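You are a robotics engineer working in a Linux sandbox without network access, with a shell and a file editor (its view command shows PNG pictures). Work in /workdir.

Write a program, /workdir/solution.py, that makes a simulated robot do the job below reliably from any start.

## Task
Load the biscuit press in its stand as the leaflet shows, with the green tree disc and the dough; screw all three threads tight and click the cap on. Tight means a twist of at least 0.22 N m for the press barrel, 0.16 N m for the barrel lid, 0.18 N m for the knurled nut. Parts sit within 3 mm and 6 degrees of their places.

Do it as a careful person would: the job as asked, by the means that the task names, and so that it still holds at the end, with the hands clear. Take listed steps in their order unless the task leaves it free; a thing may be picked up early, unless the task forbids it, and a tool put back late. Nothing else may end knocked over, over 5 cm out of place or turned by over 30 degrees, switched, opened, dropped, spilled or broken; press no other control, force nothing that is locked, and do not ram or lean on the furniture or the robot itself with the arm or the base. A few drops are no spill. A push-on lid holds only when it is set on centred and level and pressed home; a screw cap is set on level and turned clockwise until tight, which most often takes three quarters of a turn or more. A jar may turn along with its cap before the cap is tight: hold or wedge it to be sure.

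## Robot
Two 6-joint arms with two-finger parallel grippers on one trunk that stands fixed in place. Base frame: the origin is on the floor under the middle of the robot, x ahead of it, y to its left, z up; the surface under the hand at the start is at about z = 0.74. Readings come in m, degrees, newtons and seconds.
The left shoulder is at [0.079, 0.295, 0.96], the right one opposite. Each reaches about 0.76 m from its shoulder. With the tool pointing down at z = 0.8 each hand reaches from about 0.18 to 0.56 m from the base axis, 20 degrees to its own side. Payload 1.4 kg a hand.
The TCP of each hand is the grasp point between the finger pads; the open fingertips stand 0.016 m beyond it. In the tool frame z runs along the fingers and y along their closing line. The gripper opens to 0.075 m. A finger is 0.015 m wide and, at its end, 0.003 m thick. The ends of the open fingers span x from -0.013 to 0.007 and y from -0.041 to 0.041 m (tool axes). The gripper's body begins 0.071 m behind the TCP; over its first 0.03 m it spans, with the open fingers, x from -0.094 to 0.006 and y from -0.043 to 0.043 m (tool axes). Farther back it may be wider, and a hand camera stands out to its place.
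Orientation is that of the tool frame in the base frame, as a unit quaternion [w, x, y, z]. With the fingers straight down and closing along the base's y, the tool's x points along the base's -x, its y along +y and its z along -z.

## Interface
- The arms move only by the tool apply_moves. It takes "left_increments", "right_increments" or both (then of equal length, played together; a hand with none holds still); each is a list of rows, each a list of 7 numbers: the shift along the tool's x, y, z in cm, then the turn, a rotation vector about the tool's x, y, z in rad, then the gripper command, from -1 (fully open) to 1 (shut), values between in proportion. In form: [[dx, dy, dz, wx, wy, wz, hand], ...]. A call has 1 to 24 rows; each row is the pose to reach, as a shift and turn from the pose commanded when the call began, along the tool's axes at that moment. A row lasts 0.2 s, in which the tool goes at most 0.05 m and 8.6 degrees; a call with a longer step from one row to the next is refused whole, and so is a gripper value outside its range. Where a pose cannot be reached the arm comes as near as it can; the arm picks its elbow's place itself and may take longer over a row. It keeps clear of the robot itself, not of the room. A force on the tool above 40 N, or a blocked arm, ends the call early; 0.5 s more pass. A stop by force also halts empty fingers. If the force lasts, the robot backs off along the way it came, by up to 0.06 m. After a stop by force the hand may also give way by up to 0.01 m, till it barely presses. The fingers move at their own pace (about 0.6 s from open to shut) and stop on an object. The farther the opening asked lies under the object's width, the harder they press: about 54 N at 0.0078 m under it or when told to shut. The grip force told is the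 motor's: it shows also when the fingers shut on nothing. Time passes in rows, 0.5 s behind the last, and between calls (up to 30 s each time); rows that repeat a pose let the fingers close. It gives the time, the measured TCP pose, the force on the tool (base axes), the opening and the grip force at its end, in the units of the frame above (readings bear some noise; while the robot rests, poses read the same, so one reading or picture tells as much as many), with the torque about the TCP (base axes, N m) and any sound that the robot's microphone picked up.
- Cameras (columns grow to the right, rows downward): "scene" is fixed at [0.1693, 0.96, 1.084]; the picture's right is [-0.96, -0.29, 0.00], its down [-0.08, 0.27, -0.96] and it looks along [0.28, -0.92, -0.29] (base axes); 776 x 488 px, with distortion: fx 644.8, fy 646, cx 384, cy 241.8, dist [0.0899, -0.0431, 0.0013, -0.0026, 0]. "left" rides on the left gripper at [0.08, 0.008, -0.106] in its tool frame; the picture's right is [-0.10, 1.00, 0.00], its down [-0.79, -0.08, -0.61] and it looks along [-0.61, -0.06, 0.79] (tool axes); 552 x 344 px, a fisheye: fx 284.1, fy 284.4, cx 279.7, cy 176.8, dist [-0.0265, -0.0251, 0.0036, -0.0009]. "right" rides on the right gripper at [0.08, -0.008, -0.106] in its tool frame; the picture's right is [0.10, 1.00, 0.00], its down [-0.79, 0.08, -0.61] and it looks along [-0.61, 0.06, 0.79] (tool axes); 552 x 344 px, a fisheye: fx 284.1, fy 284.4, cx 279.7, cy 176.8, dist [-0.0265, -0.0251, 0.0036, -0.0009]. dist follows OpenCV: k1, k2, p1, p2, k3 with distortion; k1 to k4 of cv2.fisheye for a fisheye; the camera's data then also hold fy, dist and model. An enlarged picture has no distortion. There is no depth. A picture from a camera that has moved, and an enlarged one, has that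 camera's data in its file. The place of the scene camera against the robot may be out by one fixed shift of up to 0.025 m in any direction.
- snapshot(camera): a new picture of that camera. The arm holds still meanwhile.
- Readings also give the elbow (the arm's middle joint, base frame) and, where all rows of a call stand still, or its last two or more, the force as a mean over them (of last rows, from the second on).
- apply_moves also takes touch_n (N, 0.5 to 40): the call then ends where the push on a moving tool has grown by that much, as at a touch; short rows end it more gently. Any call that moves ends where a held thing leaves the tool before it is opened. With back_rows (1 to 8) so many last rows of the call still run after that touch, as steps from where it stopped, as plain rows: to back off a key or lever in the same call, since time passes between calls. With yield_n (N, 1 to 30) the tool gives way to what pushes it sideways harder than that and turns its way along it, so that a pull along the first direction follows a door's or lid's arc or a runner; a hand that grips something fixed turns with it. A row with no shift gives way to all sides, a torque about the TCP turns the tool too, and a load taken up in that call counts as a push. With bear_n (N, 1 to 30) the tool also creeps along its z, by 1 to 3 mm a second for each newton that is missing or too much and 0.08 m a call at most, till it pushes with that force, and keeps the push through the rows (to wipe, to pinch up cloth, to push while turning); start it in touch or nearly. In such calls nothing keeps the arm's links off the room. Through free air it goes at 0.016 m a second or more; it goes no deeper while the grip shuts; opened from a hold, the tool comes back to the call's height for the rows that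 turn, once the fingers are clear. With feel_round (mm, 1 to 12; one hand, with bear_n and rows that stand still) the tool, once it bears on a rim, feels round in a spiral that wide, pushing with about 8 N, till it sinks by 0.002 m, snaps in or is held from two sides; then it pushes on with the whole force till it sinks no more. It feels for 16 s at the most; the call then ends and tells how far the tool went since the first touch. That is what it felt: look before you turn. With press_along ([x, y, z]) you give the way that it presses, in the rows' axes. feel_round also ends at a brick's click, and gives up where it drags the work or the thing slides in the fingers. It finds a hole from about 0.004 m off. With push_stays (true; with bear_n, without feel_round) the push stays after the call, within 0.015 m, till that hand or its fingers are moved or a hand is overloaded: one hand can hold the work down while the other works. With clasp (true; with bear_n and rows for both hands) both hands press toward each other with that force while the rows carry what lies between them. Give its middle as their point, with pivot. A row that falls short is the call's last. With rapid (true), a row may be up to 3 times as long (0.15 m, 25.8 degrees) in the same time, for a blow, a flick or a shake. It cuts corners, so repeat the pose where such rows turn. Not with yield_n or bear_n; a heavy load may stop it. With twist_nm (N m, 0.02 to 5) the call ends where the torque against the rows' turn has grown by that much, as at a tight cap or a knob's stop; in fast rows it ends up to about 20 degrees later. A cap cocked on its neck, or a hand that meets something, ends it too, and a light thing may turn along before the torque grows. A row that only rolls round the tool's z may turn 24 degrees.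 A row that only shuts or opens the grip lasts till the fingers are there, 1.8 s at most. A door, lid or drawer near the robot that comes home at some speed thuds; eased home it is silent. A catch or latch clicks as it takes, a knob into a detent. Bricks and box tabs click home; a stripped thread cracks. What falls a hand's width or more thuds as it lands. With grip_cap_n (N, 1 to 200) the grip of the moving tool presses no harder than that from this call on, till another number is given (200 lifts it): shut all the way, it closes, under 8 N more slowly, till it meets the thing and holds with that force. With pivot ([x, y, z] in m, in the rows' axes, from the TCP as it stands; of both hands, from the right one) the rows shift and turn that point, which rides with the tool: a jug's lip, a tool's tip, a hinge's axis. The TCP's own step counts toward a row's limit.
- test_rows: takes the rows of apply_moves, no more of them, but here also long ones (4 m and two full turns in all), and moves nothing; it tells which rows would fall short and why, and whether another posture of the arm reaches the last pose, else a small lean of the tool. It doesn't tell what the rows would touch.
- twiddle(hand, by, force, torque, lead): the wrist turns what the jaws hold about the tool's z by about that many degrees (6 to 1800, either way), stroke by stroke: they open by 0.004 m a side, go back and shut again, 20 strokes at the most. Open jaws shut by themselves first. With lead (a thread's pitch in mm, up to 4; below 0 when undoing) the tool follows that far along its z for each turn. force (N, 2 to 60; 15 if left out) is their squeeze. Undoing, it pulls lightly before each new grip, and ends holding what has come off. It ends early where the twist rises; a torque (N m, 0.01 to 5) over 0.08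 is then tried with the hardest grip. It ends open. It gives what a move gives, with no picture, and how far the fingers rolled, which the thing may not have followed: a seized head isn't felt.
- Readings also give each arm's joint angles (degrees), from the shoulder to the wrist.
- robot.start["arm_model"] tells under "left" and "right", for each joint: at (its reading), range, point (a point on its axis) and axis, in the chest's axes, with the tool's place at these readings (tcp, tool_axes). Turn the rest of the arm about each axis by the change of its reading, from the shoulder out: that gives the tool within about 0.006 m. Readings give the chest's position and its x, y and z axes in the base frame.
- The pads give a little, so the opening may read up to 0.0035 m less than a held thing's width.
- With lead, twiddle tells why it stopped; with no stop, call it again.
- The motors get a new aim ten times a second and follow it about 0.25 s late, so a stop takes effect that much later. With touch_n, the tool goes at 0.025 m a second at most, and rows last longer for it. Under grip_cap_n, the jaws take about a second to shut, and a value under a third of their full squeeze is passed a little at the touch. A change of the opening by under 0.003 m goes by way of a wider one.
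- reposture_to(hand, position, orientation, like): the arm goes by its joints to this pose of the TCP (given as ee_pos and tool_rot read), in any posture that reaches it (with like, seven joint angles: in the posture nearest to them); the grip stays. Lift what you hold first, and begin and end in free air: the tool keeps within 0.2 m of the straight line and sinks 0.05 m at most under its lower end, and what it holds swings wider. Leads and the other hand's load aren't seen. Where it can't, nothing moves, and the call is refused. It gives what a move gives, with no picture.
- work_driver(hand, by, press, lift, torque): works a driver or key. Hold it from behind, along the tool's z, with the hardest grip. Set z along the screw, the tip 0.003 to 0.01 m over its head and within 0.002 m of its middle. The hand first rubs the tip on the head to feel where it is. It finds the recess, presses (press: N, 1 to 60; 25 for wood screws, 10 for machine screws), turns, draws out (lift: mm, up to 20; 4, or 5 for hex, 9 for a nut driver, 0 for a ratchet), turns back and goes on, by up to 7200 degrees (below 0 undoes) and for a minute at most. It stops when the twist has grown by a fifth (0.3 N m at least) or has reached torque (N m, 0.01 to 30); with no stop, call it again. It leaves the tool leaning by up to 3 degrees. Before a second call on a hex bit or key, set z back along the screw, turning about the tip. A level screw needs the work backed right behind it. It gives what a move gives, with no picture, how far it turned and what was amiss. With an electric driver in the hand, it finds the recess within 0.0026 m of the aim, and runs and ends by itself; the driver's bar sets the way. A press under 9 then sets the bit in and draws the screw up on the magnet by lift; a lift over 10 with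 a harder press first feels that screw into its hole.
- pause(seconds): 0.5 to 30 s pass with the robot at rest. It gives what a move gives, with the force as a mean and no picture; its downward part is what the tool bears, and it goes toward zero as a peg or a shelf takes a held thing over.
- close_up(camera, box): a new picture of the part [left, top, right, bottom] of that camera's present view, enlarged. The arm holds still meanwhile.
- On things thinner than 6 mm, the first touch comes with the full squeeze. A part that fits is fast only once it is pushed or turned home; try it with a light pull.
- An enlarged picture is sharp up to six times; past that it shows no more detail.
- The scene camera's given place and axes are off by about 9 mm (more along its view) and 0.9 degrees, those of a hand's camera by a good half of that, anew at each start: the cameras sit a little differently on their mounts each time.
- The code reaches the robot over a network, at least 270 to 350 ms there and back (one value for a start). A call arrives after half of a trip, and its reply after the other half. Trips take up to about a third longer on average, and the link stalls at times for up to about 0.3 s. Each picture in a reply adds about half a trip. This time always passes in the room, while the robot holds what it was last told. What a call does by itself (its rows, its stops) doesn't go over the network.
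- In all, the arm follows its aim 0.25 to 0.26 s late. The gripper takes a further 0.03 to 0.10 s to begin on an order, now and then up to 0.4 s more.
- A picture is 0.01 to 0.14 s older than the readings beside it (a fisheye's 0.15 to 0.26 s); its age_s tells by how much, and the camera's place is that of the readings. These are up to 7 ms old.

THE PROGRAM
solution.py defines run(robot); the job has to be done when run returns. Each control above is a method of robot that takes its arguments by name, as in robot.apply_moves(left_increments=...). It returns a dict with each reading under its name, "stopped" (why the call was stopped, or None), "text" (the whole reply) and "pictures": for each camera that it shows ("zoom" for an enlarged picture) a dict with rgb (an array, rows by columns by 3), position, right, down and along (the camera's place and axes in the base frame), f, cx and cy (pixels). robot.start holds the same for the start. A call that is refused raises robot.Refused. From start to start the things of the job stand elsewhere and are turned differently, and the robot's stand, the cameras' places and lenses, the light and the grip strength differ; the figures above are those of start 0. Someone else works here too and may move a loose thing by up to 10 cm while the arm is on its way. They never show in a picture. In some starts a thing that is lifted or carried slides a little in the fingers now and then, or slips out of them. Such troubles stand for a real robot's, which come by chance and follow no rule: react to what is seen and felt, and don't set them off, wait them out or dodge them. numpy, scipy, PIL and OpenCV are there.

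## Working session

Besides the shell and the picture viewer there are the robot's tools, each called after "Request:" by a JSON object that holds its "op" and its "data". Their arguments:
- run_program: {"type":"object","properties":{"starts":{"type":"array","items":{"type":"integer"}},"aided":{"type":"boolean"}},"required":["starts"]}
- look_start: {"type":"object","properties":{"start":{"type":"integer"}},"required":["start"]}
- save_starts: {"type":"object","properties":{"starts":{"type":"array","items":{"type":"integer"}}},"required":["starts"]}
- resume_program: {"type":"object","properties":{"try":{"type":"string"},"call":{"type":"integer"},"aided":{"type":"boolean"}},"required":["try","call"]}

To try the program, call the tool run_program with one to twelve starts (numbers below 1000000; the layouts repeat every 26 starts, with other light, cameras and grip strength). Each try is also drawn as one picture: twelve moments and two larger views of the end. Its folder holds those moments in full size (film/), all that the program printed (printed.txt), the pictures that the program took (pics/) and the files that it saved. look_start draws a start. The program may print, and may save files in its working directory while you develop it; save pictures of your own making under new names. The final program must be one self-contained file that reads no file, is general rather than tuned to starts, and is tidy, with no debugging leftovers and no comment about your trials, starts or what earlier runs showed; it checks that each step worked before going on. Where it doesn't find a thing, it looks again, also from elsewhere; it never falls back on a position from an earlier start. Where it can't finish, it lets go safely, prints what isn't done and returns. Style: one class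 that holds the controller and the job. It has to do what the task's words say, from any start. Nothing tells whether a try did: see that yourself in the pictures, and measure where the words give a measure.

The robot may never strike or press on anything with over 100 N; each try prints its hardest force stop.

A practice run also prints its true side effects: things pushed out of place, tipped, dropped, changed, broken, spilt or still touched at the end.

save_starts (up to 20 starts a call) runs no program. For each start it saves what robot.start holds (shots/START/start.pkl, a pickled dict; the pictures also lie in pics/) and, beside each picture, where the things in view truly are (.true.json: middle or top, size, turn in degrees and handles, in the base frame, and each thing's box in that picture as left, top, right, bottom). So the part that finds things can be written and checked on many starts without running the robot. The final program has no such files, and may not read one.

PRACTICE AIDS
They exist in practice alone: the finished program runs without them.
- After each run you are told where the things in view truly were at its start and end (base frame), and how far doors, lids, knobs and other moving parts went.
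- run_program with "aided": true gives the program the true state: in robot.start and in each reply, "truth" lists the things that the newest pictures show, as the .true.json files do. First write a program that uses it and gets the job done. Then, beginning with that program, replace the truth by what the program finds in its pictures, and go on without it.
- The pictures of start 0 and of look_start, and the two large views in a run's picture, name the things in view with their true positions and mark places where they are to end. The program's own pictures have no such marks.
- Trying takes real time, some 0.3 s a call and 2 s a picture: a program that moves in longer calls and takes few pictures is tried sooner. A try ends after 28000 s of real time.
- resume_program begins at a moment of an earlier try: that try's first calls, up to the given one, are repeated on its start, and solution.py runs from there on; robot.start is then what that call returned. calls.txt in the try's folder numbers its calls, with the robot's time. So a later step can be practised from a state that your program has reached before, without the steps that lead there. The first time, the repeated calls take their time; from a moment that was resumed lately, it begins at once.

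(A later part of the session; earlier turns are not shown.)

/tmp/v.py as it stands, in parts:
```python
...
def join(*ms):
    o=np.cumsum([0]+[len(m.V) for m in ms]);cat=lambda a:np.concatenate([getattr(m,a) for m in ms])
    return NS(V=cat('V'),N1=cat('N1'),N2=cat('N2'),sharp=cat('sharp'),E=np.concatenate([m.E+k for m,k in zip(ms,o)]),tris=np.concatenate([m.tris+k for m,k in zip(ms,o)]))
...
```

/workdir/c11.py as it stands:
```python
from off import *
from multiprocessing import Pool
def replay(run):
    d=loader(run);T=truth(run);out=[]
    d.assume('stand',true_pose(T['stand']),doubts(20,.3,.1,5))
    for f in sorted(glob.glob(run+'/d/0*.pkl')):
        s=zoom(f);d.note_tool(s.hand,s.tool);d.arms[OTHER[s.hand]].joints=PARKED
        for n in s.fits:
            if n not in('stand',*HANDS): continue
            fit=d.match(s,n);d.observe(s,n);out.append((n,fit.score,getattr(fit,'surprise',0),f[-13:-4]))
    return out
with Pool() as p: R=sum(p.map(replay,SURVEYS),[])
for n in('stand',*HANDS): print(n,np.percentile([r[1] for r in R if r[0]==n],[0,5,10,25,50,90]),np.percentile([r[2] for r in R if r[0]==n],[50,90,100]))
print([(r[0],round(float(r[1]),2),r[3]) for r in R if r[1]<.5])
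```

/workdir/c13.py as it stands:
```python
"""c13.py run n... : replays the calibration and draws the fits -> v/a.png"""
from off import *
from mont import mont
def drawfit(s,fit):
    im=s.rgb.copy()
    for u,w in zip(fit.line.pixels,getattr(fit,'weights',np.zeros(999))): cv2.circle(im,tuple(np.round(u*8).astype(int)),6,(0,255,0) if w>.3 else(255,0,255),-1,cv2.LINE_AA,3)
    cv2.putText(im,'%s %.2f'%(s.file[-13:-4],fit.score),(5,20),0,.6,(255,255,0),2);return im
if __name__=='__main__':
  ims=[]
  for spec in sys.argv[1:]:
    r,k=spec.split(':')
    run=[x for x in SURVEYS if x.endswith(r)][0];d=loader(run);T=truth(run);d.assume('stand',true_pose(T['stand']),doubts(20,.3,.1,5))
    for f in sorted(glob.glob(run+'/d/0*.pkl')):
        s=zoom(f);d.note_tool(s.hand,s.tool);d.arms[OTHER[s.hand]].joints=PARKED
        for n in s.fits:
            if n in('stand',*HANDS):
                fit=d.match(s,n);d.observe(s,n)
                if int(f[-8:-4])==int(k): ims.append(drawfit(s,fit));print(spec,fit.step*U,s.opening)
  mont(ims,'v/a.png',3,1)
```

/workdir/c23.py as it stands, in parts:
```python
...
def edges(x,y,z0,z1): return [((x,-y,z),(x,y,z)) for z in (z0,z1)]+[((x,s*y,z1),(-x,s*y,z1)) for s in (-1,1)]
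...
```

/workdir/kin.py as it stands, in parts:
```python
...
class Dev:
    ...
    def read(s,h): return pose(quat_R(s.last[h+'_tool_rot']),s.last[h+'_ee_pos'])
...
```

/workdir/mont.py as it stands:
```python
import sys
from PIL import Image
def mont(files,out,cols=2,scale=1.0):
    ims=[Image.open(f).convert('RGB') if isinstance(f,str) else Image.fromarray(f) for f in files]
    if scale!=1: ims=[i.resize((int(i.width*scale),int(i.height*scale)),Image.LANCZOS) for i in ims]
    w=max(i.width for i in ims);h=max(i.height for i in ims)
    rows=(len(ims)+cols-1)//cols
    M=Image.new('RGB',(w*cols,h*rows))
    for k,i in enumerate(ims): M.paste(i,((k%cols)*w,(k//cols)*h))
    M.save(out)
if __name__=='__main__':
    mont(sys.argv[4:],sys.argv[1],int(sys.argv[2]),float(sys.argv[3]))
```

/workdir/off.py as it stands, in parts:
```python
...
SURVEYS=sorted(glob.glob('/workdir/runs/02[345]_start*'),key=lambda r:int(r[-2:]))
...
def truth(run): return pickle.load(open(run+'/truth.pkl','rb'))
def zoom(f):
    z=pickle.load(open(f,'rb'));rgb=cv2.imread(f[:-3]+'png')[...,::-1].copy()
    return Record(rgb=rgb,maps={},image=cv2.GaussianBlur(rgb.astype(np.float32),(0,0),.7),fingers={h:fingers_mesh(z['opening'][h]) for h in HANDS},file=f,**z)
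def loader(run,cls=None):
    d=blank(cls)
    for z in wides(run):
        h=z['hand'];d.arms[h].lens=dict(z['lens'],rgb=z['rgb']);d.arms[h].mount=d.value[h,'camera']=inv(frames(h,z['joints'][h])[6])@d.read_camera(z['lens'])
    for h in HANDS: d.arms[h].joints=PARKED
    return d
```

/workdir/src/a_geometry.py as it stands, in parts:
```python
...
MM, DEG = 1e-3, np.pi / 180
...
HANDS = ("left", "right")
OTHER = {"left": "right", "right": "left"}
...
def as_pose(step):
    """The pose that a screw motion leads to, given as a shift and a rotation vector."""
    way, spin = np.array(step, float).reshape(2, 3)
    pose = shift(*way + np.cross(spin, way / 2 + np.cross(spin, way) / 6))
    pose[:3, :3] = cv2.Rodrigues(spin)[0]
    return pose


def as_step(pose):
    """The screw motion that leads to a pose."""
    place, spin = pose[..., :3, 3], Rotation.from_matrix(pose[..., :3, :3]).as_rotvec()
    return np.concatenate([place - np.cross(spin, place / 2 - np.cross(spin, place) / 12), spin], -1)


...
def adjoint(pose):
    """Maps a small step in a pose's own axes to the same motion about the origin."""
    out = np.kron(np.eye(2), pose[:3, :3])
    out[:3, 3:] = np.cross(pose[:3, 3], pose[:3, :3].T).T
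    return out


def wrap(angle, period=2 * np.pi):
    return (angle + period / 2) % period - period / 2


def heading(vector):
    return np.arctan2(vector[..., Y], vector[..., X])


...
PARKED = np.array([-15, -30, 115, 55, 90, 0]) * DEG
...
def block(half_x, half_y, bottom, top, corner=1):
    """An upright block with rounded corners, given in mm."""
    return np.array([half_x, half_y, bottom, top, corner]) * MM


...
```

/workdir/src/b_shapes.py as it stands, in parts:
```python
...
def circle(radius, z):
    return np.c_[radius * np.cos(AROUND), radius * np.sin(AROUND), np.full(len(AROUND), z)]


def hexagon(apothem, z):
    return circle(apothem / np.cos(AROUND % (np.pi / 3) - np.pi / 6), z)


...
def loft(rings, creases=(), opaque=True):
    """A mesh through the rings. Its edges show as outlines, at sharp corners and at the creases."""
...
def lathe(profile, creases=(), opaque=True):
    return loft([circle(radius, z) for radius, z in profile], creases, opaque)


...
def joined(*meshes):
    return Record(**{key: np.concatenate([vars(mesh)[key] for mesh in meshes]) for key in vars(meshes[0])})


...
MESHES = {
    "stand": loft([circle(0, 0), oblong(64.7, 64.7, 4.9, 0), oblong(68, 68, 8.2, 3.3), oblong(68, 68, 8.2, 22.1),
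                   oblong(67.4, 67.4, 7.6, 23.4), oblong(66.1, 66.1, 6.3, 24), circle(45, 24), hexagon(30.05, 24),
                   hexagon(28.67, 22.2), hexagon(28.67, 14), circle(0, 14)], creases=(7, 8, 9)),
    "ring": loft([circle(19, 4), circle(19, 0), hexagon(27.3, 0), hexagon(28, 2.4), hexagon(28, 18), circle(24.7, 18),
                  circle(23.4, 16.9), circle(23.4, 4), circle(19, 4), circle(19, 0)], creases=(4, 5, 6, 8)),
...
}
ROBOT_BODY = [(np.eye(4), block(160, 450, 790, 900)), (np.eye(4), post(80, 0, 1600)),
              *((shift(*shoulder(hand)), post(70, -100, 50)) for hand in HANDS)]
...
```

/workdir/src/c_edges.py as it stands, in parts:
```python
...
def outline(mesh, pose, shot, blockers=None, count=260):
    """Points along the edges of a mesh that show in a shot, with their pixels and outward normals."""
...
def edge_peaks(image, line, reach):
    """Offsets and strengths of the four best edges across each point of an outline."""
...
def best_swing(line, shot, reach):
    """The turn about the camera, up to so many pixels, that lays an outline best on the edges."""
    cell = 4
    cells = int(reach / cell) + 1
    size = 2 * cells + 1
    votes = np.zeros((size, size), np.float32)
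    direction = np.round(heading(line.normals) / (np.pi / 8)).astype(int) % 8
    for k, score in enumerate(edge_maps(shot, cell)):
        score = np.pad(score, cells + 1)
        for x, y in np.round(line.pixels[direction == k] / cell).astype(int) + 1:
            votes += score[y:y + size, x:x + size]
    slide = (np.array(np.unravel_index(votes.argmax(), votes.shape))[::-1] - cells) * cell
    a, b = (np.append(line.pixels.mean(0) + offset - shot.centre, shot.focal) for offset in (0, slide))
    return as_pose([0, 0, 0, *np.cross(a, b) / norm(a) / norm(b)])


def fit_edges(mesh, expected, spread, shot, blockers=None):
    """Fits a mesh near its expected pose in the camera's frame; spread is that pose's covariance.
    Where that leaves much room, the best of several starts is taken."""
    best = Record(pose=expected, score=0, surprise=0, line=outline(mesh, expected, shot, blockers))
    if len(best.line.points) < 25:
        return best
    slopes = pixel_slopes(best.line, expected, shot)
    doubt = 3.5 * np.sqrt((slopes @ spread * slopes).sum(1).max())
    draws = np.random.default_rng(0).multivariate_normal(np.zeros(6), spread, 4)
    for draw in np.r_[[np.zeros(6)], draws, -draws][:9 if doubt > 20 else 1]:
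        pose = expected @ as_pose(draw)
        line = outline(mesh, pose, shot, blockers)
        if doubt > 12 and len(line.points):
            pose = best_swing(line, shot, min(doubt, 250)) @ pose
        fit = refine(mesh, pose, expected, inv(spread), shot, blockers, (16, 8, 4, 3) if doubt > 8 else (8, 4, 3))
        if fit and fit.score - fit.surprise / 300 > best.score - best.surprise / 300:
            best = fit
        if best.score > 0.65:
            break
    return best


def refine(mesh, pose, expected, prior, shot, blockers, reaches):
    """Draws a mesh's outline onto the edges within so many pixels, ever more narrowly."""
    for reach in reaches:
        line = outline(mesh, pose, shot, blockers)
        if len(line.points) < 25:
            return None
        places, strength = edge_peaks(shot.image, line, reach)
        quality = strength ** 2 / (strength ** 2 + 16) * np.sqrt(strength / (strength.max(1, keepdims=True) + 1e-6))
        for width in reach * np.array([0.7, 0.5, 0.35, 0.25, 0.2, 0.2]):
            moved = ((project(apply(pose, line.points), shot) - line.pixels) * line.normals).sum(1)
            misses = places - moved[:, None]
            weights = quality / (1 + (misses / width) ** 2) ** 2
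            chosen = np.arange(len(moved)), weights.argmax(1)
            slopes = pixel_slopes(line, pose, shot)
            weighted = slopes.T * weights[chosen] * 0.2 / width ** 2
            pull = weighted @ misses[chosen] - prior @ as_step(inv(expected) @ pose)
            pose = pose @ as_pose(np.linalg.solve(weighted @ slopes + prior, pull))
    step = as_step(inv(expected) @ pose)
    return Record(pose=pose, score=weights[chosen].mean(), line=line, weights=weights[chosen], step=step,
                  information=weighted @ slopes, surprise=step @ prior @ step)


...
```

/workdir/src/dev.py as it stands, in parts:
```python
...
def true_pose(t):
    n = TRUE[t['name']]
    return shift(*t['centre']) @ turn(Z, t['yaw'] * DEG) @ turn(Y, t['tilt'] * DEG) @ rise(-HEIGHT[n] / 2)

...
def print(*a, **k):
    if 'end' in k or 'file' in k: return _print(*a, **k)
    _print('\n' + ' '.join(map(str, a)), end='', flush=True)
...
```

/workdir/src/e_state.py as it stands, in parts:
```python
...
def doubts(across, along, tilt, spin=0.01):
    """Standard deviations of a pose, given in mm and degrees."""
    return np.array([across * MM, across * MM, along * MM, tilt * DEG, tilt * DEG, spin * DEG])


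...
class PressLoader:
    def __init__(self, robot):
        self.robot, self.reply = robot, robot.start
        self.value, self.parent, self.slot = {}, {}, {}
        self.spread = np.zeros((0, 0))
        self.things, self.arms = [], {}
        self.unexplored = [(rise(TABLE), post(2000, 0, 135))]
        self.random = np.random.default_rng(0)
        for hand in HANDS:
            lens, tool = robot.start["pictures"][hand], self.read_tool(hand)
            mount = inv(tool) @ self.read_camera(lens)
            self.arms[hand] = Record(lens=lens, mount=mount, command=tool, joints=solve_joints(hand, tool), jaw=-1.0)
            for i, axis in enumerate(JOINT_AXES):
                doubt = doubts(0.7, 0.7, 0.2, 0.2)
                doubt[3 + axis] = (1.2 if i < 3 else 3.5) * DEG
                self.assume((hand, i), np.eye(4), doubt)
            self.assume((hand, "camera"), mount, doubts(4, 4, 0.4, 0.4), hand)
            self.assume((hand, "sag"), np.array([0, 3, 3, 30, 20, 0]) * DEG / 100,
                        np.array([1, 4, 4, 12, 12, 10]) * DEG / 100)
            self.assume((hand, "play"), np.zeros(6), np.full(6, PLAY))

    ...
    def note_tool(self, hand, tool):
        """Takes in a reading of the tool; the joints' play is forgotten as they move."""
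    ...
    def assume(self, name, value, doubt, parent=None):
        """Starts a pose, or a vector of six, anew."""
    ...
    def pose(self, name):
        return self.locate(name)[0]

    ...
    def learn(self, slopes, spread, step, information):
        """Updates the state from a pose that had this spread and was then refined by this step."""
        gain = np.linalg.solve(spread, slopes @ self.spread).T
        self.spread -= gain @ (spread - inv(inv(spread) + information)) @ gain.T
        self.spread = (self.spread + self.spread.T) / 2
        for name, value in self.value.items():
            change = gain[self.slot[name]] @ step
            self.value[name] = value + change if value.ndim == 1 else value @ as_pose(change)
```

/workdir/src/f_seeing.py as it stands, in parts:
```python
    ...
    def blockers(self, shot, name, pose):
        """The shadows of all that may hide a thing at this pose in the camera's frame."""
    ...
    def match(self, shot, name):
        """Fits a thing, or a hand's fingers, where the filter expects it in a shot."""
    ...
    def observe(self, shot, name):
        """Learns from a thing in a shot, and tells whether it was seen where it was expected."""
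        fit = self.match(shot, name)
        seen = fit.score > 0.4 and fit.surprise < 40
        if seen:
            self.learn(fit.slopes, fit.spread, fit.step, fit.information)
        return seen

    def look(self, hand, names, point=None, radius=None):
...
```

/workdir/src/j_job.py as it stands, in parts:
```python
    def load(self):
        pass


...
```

View /workdir/v/a.png

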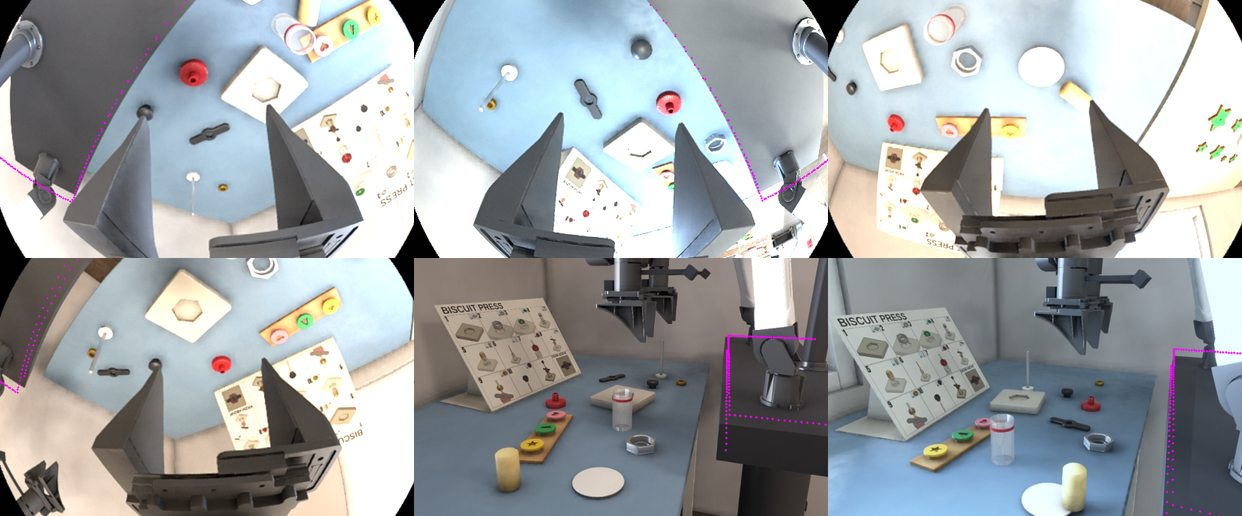

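```bash
cd /workdir && python3 - <<'EOF'
p='src/b_shapes.py';s=open(p).read()
s=s.replace('block(160, 450, 790, 900)','block(155, 435, 820, 885)')
open(p,'w').write(s)
p='src/c_edges.py';s=open(p).read()
s=s.replace('''    """The turn about the camera, up to so many pixels, that lays an outline best on the edges."""''','''    """The turn about the camera, up to so many pixels, that lays an outline best on the edges, and
    how well it lies then."""''')
s=s.replace('''    return as_pose([0, 0, 0, *np.cross(a, b) / norm(a) / norm(b)])''','''    return as_pose([0, 0, 0, *np.cross(a, b) / norm(a) / norm(b)]), votes.max() / (len(direction) + 10)''')
s=s.replace('''spread, 4)
    for draw in np.r_[[np.zeros(6)], draws, -draws][:9 if doubt > 20 else 1]:''','''2 * spread, 8)
    for draw in [np.zeros(6), *np.c_[draws, -draws].reshape(-1, 6)][:int(doubt / 4) + 1]:''')
s=s.replace('min(doubt, 250)) @ pose','min(doubt, 250))[0] @ pose').replace('(strength ** 2 + 16)','(strength ** 2 + 9)').replace('best.score > 0.65','best.score > 0.68')
open(p,'w').write(s)
p='src/e_state.py';s=open(p).read()
s=s.replace('doubts(4, 4, 0.4, 0.4)','doubts(3.5, 6, 0.4, 0.4)')
open(p,'w').write(s)
EOF
time python3 c11.py; grep -n "def shapefit" -A32 vis.py | cut -c1-220
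```

```text
stand [0.35 0.47 0.55 0.68 0.73 0.79] [ 2.14  6.08 15.06]
left [0.4  0.51 0.57 0.67 0.72 0.78] [2.06 4.33 7.79]
right [0.62 0.68 0.7  0.75 0.78 0.85] [1.43 3.93 9.03]
[('stand', 0.48, '55/d/0037'), ('stand', 0.48, '55/d/0039'), ('stand', 0.36, '55/d/0041'), ('stand', 0.44, '56/d/0033'), ('stand', 0.47, '56/d/0035'), ('stand', 0.45, '56/d/0037'), ('stand', 0.4, '56/d/0039'), ('stand', 0.49, '59/d/0036'), ('stand', 0.47, '59/d/0040'), ('stand', 0.4, '59/d/0042'), ('left', 0.42, '61/d/0007'), ('stand', 0.48, '61/d/0035'), ('left', 0.48, '64/d/0007'), ('stand', 0.44, '70/d/0036'), ('left', 0.4, '71/d/0005'), ('stand', 0.44, '72/d/0036'), ('stand', 0.5, '72/d/0038'), ('stand', 0.45, '72/d/0040'), ('stand', 0.35, '72/d/0042')]
82:def shapefit(make,p,data,free,iters=4,Ls=(4,3)):
83-    """data: list of [pic,T,info,occ]"""
84-    p=dict(p)
85-    for it in range(iters):
86-        m=make(**p);dV=[(make(**{**p,k:p[k]+.01}).V-m.V)/.01 for k in free];A=np.eye(len(free))*1.;b=np.zeros(len(free));fs=[]
87-        for d in data:
88-            f=fit(m,d[1],d[2],d[0],d[3],Ls=Ls);fs.append(f)
89-            if len(d)==4: d[1]=f.T
90-            if f.score<.15: continue
91-            s=f.s;Js=np.array([((v[m.E[s.e,0]]*s.t+v[m.E[s.e,1]]*(1-s.t))@f.T[:3,:3].T*f.J[:,:3]).sum(1) for v in dV]).T
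92-            W=f.w[:,None];B=Js.T@(f.J*W);Hi=np.linalg.inv(f.J.T@(f.J*W)+d[2]);A+=Js.T@(Js*W)-B@Hi@B.T;b+=Js.T@(f.w*f.r)
93-        x=np.linalg.solve(A,b)
94-        for k,v in zip(free,x): p[k]=round(float(p[k]+v*1.5),2)
95-        print(it,p,round(np.median([f.score for f in fs]),3))
96-    print('sd',dict(zip(free,np.sqrt(np.diag(np.linalg.inv(A))).round(2).tolist())))
97-    return p,fs
98-def stand(h=68,r=8.2,b=1.9,b0=3.2,a=28.67,c=1.38,cz=1.83,dep=10.15):
99-    return loft([circle(0,0),square(h-b0,r-b0,0),square(h,r,b0),square(h,r,24-b),square(h-.3*b,r-.3*b,24-.3*b),square(h-b,r-b,24),circle(45,24),hexagon(a+c,24),hexagon(a,24-cz),hexagon(a,24-dep),circle(0,24-dep)],crea
real	0m26.507s
user	0m48.355s
sys	0m1.452s
```

```bash
cd /workdir && cat > c24.py <<'EOF'
from c13 import *
ims=[]
for spec in sys.argv[1:]:
    r,k=spec.split(':')
    run=[x for x in SURVEYS if x.endswith(r)][0];d=loader(run);T=truth(run);d.assume('stand',true_pose(T['stand']),doubts(20,.3,.1,5))
    for f in sorted(glob.glob(run+'/d/0*.pkl')):
        s=zoom(f);d.note_tool(s.hand,s.tool);d.arms[OTHER[s.hand]].joints=PARKED
        for n in s.fits:
            if n in('stand',*HANDS):
                fit=d.match(s,n);d.observe(s,n)
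                if int(f[-8:-4])==int(k):
                    line=outline(MESHES[n] if n=='stand' else s.fingers[n],fit.pose,s);pl,st=edge_peaks(s.image,line,4);im=s.rgb.copy()
                    for u,nn,p,w in zip(line.pixels,line.normals,pl[:,0],st[:,0]):
                        if w>3: cv2.line(im,tuple(u.round().astype(int)),tuple((u+nn*p*12).round().astype(int)),(255,0,0),1,cv2.LINE_AA)
                    ims.append(im);print(spec,s.focal,{k:d.arms[s.hand].lens[k] for k in('f','fy','dist')},np.median(st[:,0]))
mont(ims,'v/a.png',3,1)
EOF
python3 c24.py 55:41 72:42 71:5
```

```text
55:41 971.8 {'f': 284.1, 'fy': 284.4, 'dist': array([-0.03, -0.03,  0.  , -0.  ])} 39.90909
72:42 963.6 {'f': 284.1, 'fy': 284.4, 'dist': array([-0.03, -0.03,  0.  , -0.  ])} 25.588083
71:5 466.5 {'f': 284.1, 'fy': 284.4, 'dist': array([-0.03, -0.03,  0.  , -0.  ])} 13.151002
```

View /workdir/v/a.png

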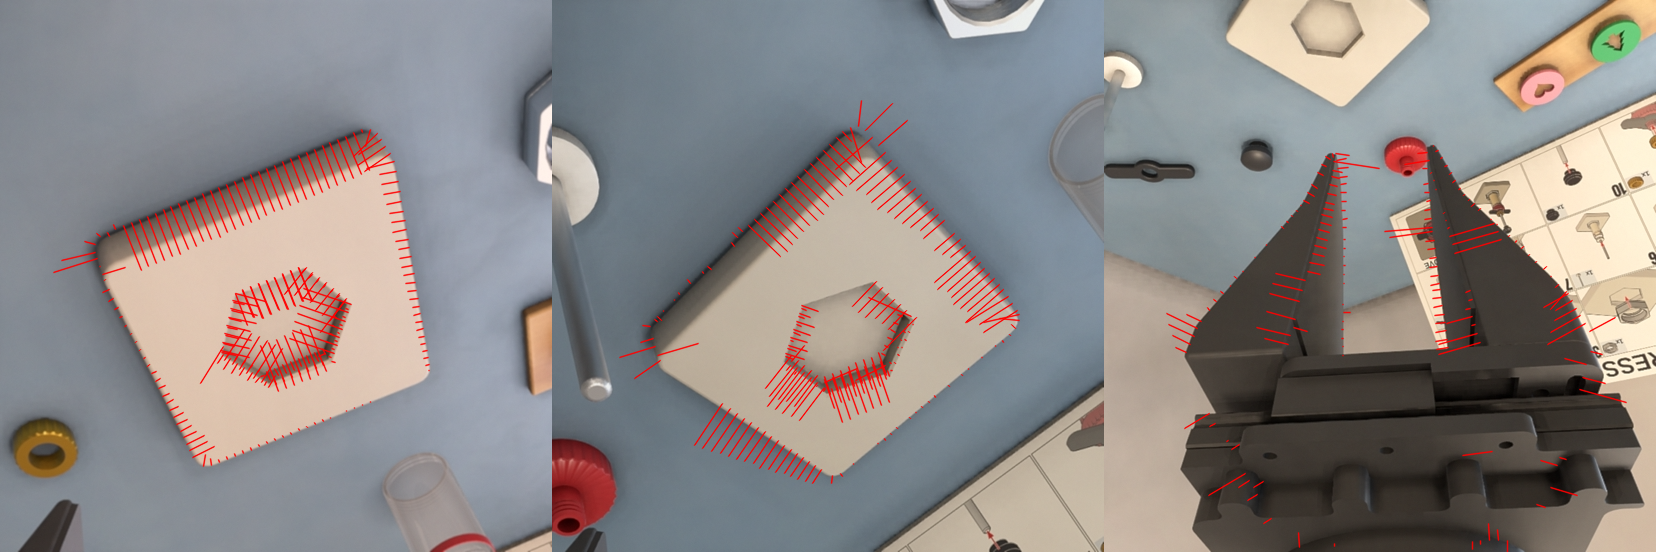

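```bash
cd /workdir && cat > c25.py <<'EOF'
from c13 import *
from multiprocessing import Pool
def one(a):
    r,h=a;out=[]
    run=[x for x in SURVEYS if x.endswith(r)][0];d=loader(run);T=truth(run);d.assume('stand',true_pose(T['stand']),doubts(20,.3,.1,5))
    for f in sorted(glob.glob(run+'/d/0*.pkl')):
        s=zoom(f);d.note_tool(s.hand,s.tool);d.arms[OTHER[s.hand]].joints=PARKED
        for n in s.fits:
            if n in('stand',*HANDS):
                fit=d.match(s,n);d.observe(s,n)
                if s.hand[0]==h and n=='stand':
                    f0=s.focal;R=[]
                    for k in (.94,.97,1,1.03,1.06):
                        s.focal=f0*k;P=fit.pose.copy();P[2,3]*=k;g=fit_edges(MESHES[n],P,np.diag(doubts(6,6,2,2)**2),s,d.blockers(s,n,P));R.append(g)
                    g=R[2];out.append('%s %.2f free %s dist %.1f -> %.1f rot %s'%(f[-13:-4],fit.score,np.array([g.score for g in R]),norm(fit.pose[:3,3])*1e3,norm(g.pose[:3,3])*1e3,(as_step(g.pose@inv(fit.pose))*U)[3:]))
    return '\n'.join(out)
with Pool() as p: print('\n'.join(p.map(one,[('55','r'),('72','r'),('56','r'),('59','r'),('53','r')])))
EOF
python3 c25.py
```

```text
55/d/0035 0.51 free [0.5  0.54 0.73 0.72 0.65] dist 497.0 -> 500.0 rot [0.32 1.04 0.93]
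55/d/0037 0.48 free [0.56 0.7  0.72 0.67 0.62] dist 510.6 -> 513.8 rot [-0.96  0.84  0.68]
55/d/0039 0.48 free [0.57 0.61 0.72 0.69 0.59] dist 405.7 -> 407.5 rot [1.16 0.6  0.49]
55/d/0041 0.36 free [0.58 0.7  0.82 0.68 0.55] dist 512.4 -> 515.6 rot [0.85 0.33 0.16]
72/d/0036 0.44 free [0.46 0.52 0.63 0.61 0.57] dist 481.5 -> 484.2 rot [0.32 1.06 0.85]
72/d/0038 0.50 free [0.6  0.71 0.71 0.63 0.6 ] dist 511.8 -> 512.3 rot [-0.57  1.01  0.56]
72/d/0040 0.45 free [0.56 0.61 0.73 0.68 0.59] dist 406.5 -> 407.2 rot [1.31 0.34 0.17]
72/d/0042 0.35 free [0.55 0.65 0.74 0.65 0.55] dist 513.1 -> 515.1 rot [ 1.19  0.04 -0.3 ]
56/d/0033 0.44 free [0.59 0.56 0.51 0.74 0.67] dist 566.9 -> 568.1 rot [-0.04  0.67  0.32]
56/d/0035 0.47 free [0.5  0.66 0.8  0.72 0.63] dist 506.7 -> 507.7 rot [0.07 1.06 0.78]
56/d/0037 0.45 free [0.59 0.68 0.83 0.68 0.61] dist 485.9 -> 487.0 rot [ 1.12 -0.1  -0.02]
56/d/0039 0.40 free [0.59 0.63 0.78 0.7  0.58] dist 506.9 -> 510.0 rot [ 0.87 -0.14 -0.34]
59/d/0036 0.49 free [0.51 0.51 0.5  0.74 0.69] dist 528.6 -> 529.2 rot [-0.17  0.14  0.04]
59/d/0038 0.52 free [0.55 0.66 0.77 0.71 0.62] dist 508.5 -> 510.7 rot [-0.44  0.8   0.65]
59/d/0040 0.47 free [0.61 0.63 0.71 0.65 0.56] dist 407.6 -> 409.4 rot [1.38 0.32 0.24]
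59/d/0042 0.40 free [0.55 0.68 0.82 0.68 0.6 ] dist 510.4 -> 512.5 rot [ 1.02 -0.1  -0.08]
53/d/0034 0.68 free [0.56 0.64 0.74 0.72 0.67] dist 505.8 -> 506.3 rot [-0.03  0.39  0.3 ]
53/d/0036 0.78 free [0.61 0.72 0.79 0.77 0.7 ] dist 508.1 -> 508.0 rot [-0.13  0.15  0.04]
53/d/0038 0.73 free [0.51 0.59 0.74 0.69 0.6 ] dist 407.4 -> 407.3 rot [0.03 0.09 0.15]
53/d/0040 0.66 free [0.57 0.64 0.7  0.71 0.67] dist 427.7 -> 427.3 rot [0.18 0.24 0.08]
```

```bash
cd /workdir && python3 - <<'EOF'
p='src/e_state.py';s=open(p).read()
s=s.replace('''            change = gain[self.slot[name]] @ step
            self.value[name] = value + change if value.ndim == 1 else value @ as_pose(change)
''','''            slot = self.slot[name]
            if value.ndim == 1:
                self.value[name] = value + gain[slot] @ step
            else:
                self.value[name] = value @ as_pose(gain[slot] @ step)
                new_axes = adjoint(inv(self.value[name]) @ value)
                self.spread[slot] = new_axes @ self.spread[slot]
                self.spread[:, slot] = self.spread[:, slot] @ new_axes.T
''')
open(p,'w').write(s)
EOF
python3 c11.py; python3 - <<'EOF'
p='/workdir/src/f_seeing.py';s=open(p).read()
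s=s.replace('''        seen = fit.score > 0.4 and fit.surprise < 40
        if seen:
            self.learn(fit.slopes, fit.spread, fit.step, fit.information)
        return seen
''','''        if fit.score < 0.36 or fit.surprise > 40:
            return False
        if name == "stand" and norm(fit.step[:3]) > 0.012:
            # After a long step the filter's slopes are stale, so the shot is fitted once more.
            self.learn(fit.slopes, fit.spread, fit.step, 0)
            return self.observe(shot, name)
        self.learn(fit.slopes, fit.spread, fit.step, fit.information)
        return True
''')
open(p,'w').write(s)
EOF
python3 c11.py
```

```text
stand [0.34 0.47 0.55 0.68 0.73 0.8 ] [ 2.16  5.99 15.27]
left [0.4  0.51 0.58 0.67 0.72 0.78] [2.06 4.33 7.79]
right [0.62 0.68 0.7  0.75 0.78 0.85] [1.42 3.95 9.03]
[('stand', 0.48, '55/d/0037'), ('stand', 0.48, '55/d/0039'), ('stand', 0.36, '55/d/0041'), ('stand', 0.44, '56/d/0033'), ('stand', 0.47, '56/d/0035'), ('stand', 0.45, '56/d/0037'), ('stand', 0.39, '56/d/0039'), ('stand', 0.49, '57/d/0043'), ('stand', 0.49, '59/d/0036'), ('stand', 0.47, '59/d/0040'), ('stand', 0.4, '59/d/0042'), ('left', 0.42, '61/d/0007'), ('stand', 0.5, '61/d/0035'), ('left', 0.48, '64/d/0007'), ('stand', 0.44, '70/d/0036'), ('left', 0.4, '71/d/0005'), ('stand', 0.44, '72/d/0036'), ('stand', 0.46, '72/d/0040'), ('stand', 0.34, '72/d/0042')]
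stand [0.44 0.57 0.63 0.68 0.74 0.8 ] [ 2.01  5.75 12.07]
left [0.4  0.51 0.58 0.67 0.72 0.78] [2.06 4.33 7.79]
right [0.62 0.68 0.7  0.75 0.78 0.85] [1.42 3.95 9.03]
[('stand', 0.44, '56/d/0033'), ('stand', 0.49, '59/d/0036'), ('left', 0.42, '61/d/0007'), ('stand', 0.49, '61/d/0035'), ('left', 0.48, '64/d/0007'), ('stand', 0.46, '70/d/0036'), ('left', 0.4, '71/d/0005'), ('stand', 0.44, '72/d/0036')]
```

```bash
cd /workdir && python3 - <<'EOF'
p='src/e_state.py';s=open(p).read()
a=s.index('            slot = self.slot[name]\n            if value.ndim == 1:')
s=s[:a]+'''            change = gain[self.slot[name]] @ step
            self.value[name] = value + change if value.ndim == 1 else value @ as_pose(change)

'''
open(p,'w').write(s)
EOF
cat > c26.py <<'EOF'
from c13 import *
def data(n):
    D=[]
    for run in SURVEYS:
        for f in sorted(glob.glob(run+'/d/0*.pkl')):
            z=pickle.load(open(f,'rb'))
            if n in z['fits'] and z['fits'][n]['score']>.3: D.append(zoom(f))
    return D
S=np.diag(doubts(1.5,1.5,.3,1)**2)
if __name__=='__main__':
  ims=[]
  for n in sys.argv[1:]:
    for s in sorted(data(n),key=lambda s:norm(s.fits[n]['pose'][:3,3]))[1:8:2]:
        fit=fit_edges(MESHES[n],s.fits[n]['pose'],S,s);c=fit.line.pixels.mean(0);w=int(np.ptp(fit.line.pixels,axis=0).max()*1.2);k=440/w
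        im=cv2.warpAffine(s.rgb,np.array([[k,0,220-k*c[0]],[0,k,220-k*c[1]]]),(440,440),flags=cv2.INTER_CUBIC)
        for u,wt in zip(fit.line.pixels,fit.weights): cv2.circle(im,tuple(np.round(((u-c)*k+220)*8).astype(int)),5,(0,255,0) if wt>.3 else(255,0,255),-1,cv2.LINE_AA,3)
        ims.append(im)
  mont(ims,'v/a.png',4)
EOF
python3 c26.py barrel ring
```

```text
(no output)
```

View /workdir/v/a.png

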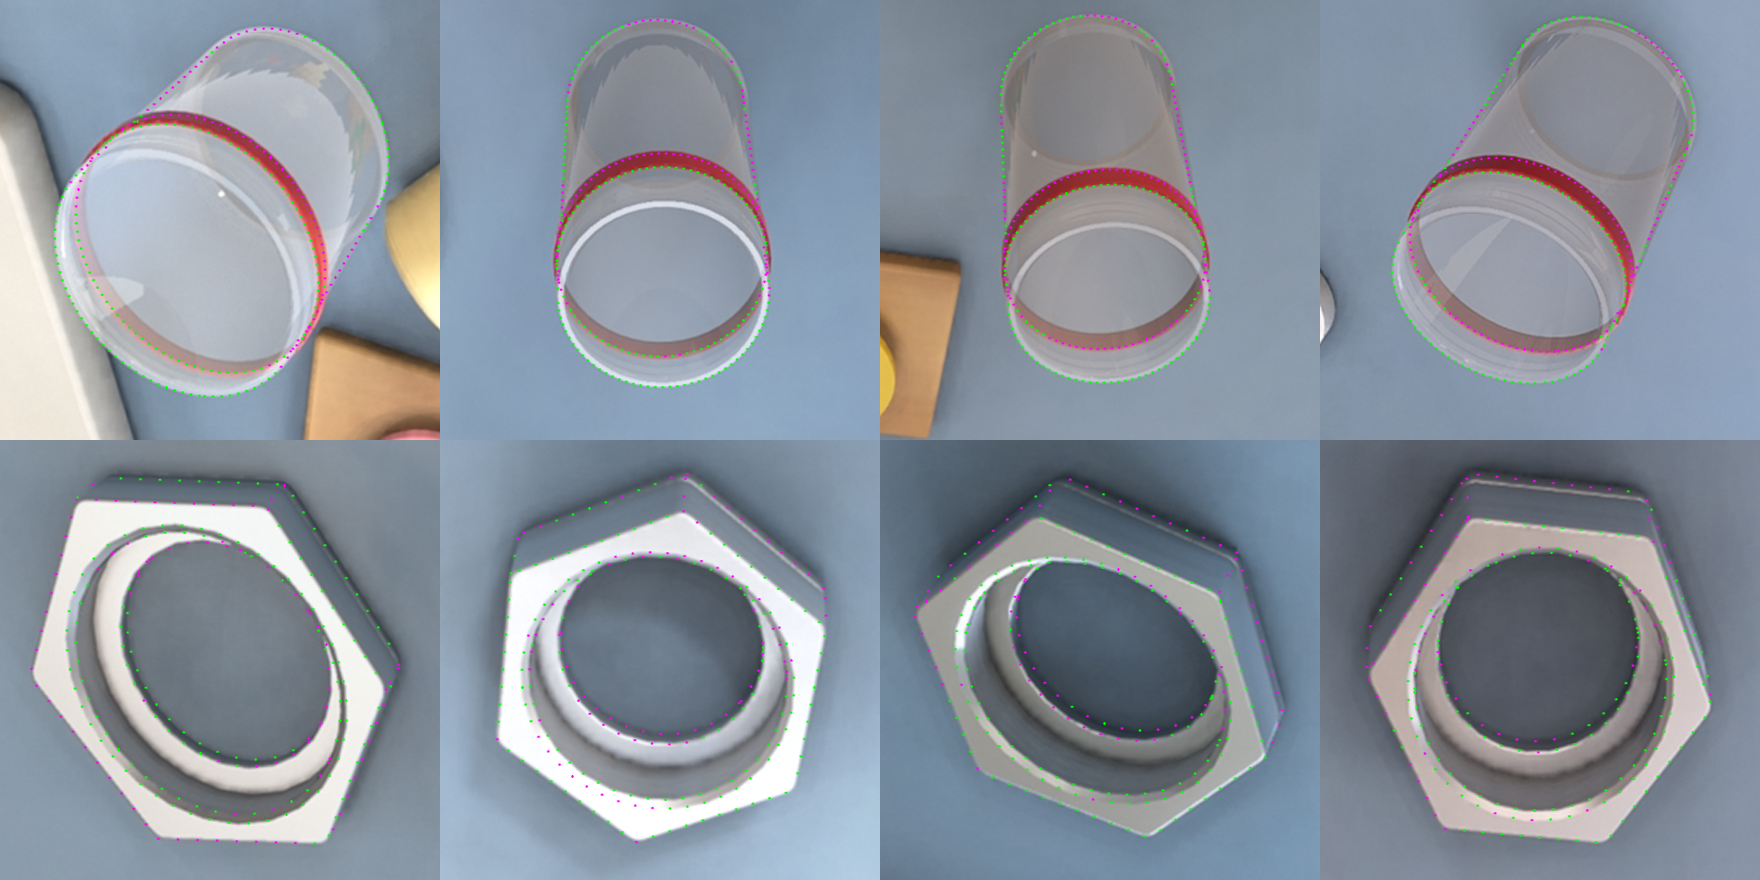

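```bash
cd /workdir && cat > c27.py <<'EOF'
from c26 import *
from multiprocessing import Pool
def barrel(r=22.0,rb=22.8,b0=70,b1=77,ri=20.5,rt=22.3,rf=22.3):
    return joined(lathe([(r, b0), (rb, b0), (rb, b1), (r, b1)], creases=(1, 2)),lathe([(20, 0), (rf, 0), (rf,12),(r,13),(r,78),(rt,79),(rt, 90), (ri, 90),(ri,80)],creases=(6,7), opaque=False))
def ring(ri=19,a0=27.3,z0=2.4,a=28,rc=24.7,rb=23.4,zc=16.9,zl=4):
    return loft([circle(ri, zl), circle(ri, 0), hexagon(a0, 0), hexagon(a, z0), hexagon(a, 18), circle(rc, 18),circle(rb, zc), circle(rb, zl), circle(ri, zl), circle(ri, 0)], creases=(4, 5, 6, 8))
def opt(n):
    import inspect
    make=globals()[n];p={k:v.default for k,v in inspect.signature(make).parameters.items()};D=data(n)[:20];I=inv(S)
    def score(p):
        m=make(**p);F=[refine(m,s.fits[n]['pose'],s.fits[n]['pose'],I,s,None,(8,4,3)) for s in D];return np.mean([f.score for f in F])
    best=score(p);print(n,'start',best,np.mean([refine(MESHES[n],s.fits[n]['pose'],s.fits[n]['pose'],I,s,None,(8,4,3)).score for s in D]))
    for st in (.8,.4,.4,.2,.2):
        for k in p:
            for sg in (1,-1):
                q={**p,k:round(p[k]+sg*st,2)};v=score(q)
                if v>best+.001: best,p=v,q;break
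        print(n,round(best,3),p,flush=True)
if __name__=='__main__':
    with Pool() as p: p.map(opt,['barrel','ring'])
EOF
time OMP_NUM_THREADS=1 OPENBLAS_NUM_THREADS=1 python3 c27.py
```

```text
barrel start 0.3466630448047582 0.43007953688521033
barrel 0.351 {'r': 22.8, 'rb': 22.8, 'b0': 70, 'b1': 77, 'ri': 20.5, 'rt': 22.3, 'rf': 22.3}
ring start 0.494456459328632 0.494456459328632
ring 0.522 {'ri': 19, 'a0': 28.1, 'z0': 1.6, 'a': 28, 'rc': 24.7, 'rb': 23.4, 'zc': 16.9, 'zl': 3.2}
barrel 0.448 {'r': 22.4, 'rb': 22.8, 'b0': 70.4, 'b1': 77, 'ri': 20.9, 'rt': 21.9, 'rf': 22.3}
ring 0.535 {'ri': 19, 'a0': 28.1, 'z0': 1.2, 'a': 28, 'rc': 24.7, 'rb': 23.4, 'zc': 16.9, 'zl': 3.6}
barrel 0.448 {'r': 22.4, 'rb': 22.8, 'b0': 70.4, 'b1': 77, 'ri': 20.9, 'rt': 21.9, 'rf': 22.3}
ring 0.535 {'ri': 19, 'a0': 28.1, 'z0': 1.2, 'a': 28, 'rc': 24.7, 'rb': 23.4, 'zc': 16.9, 'zl': 3.6}
barrel 0.495 {'r': 22.4, 'rb': 22.8, 'b0': 70.4, 'b1': 77, 'ri': 20.9, 'rt': 22.1, 'rf': 22.3}
ring 0.547 {'ri': 19, 'a0': 27.9, 'z0': 1.4, 'a': 27.8, 'rc': 24.7, 'rb': 23.4, 'zc': 16.9, 'zl': 3.6}
barrel 0.495 {'r': 22.4, 'rb': 22.8, 'b0': 70.4, 'b1': 77, 'ri': 20.9, 'rt': 22.1, 'rf': 22.3}
ring 0.549 {'ri': 19, 'a0': 27.7, 'z0': 1.4, 'a': 27.8, 'rc': 24.7, 'rb': 23.4, 'zc': 16.9, 'zl': 3.6}
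real	0m15.301s
user	0m27.352s
sys	0m0.276s
```

```bash
cd /workdir && python3 - <<'EOF'
p='c27.py';s=open(p).read()
a=s.index('def barrel');b=s.index('def ring')
s=s[:a]+'''def barrel(r=22.0,rb=22.6,b0=70.4,b1=77,ri=20.9,rt=22.1,rf=22.2,rj=22.4):
    return joined(lathe([(rj, b0), (rb, b0), (rb, b1), (rj, b1)], creases=(1, 2)),lathe([(20, 0), (rf, 0), (rt, 90), (ri, 90),(ri,80)],creases=(2,3), opaque=False))
'''+s[b:]
s=s.replace('a0=27.3,z0=2.4,a=28,','a0=27.3,z0=1,a=27.8,').replace('zl=4','zl=3.6')
open(p,'w').write(s)
EOF
OMP_NUM_THREADS=1 OPENBLAS_NUM_THREADS=1 python3 c27.py | tail -3; python3 - <<'EOF'
import sys;sys.path.insert(0,'/workdir')
from c26 import *
s=data('ring')[0];P=s.fits['ring']['pose'];m=MESHES['ring'];l=outline(m,P,s)
r=norm(l.points[:,:2],axis=1);top=(l.points[:,2]>.0179)&(r>.027);e=inv(P)[:3,3]
print(np.sort(wrap(heading(l.points[top])-heading(e))/DEG).round(), m.sharp[:48*8].reshape(8,48).mean(1))
EOF
```

```text
ring 0.55 {'ri': 19, 'a0': 27.7, 'z0': 0.8, 'a': 27.8, 'rc': 24.7, 'rb': 23.4, 'zc': 16.9, 'zl': 3.6}
barrel 0.504 {'r': 22.0, 'rb': 23.0, 'b0': 70.4, 'b1': 77.2, 'ri': 20.9, 'rt': 22.1, 'rf': 22.8, 'rj': 22.0}
ring 0.55 {'ri': 19, 'a0': 27.7, 'z0': 0.8, 'a': 27.8, 'rc': 24.7, 'rb': 23.4, 'zc': 16.9, 'zl': 3.6}
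[-177. -170. -163. -157. -151. -145. -139. -132. -124. -117. -110. -103.  -97.  -91.  -85.  -79.  -73.  -66.  -60.  -53.  -47.  -40.  -35.  -30.  -30.  -25.  -19.  -13.   -7.   -0.    6.   12.   18.   24.   29.   34.
   40.   46.   53.   59.   66.   73.   80.   86.   92.   97.  103.  110.  117.  124.  131.  137.  144.  150.  155.  162.  168.  175.] [0. 0. 0. 1. 1. 1. 0. 1.]
```

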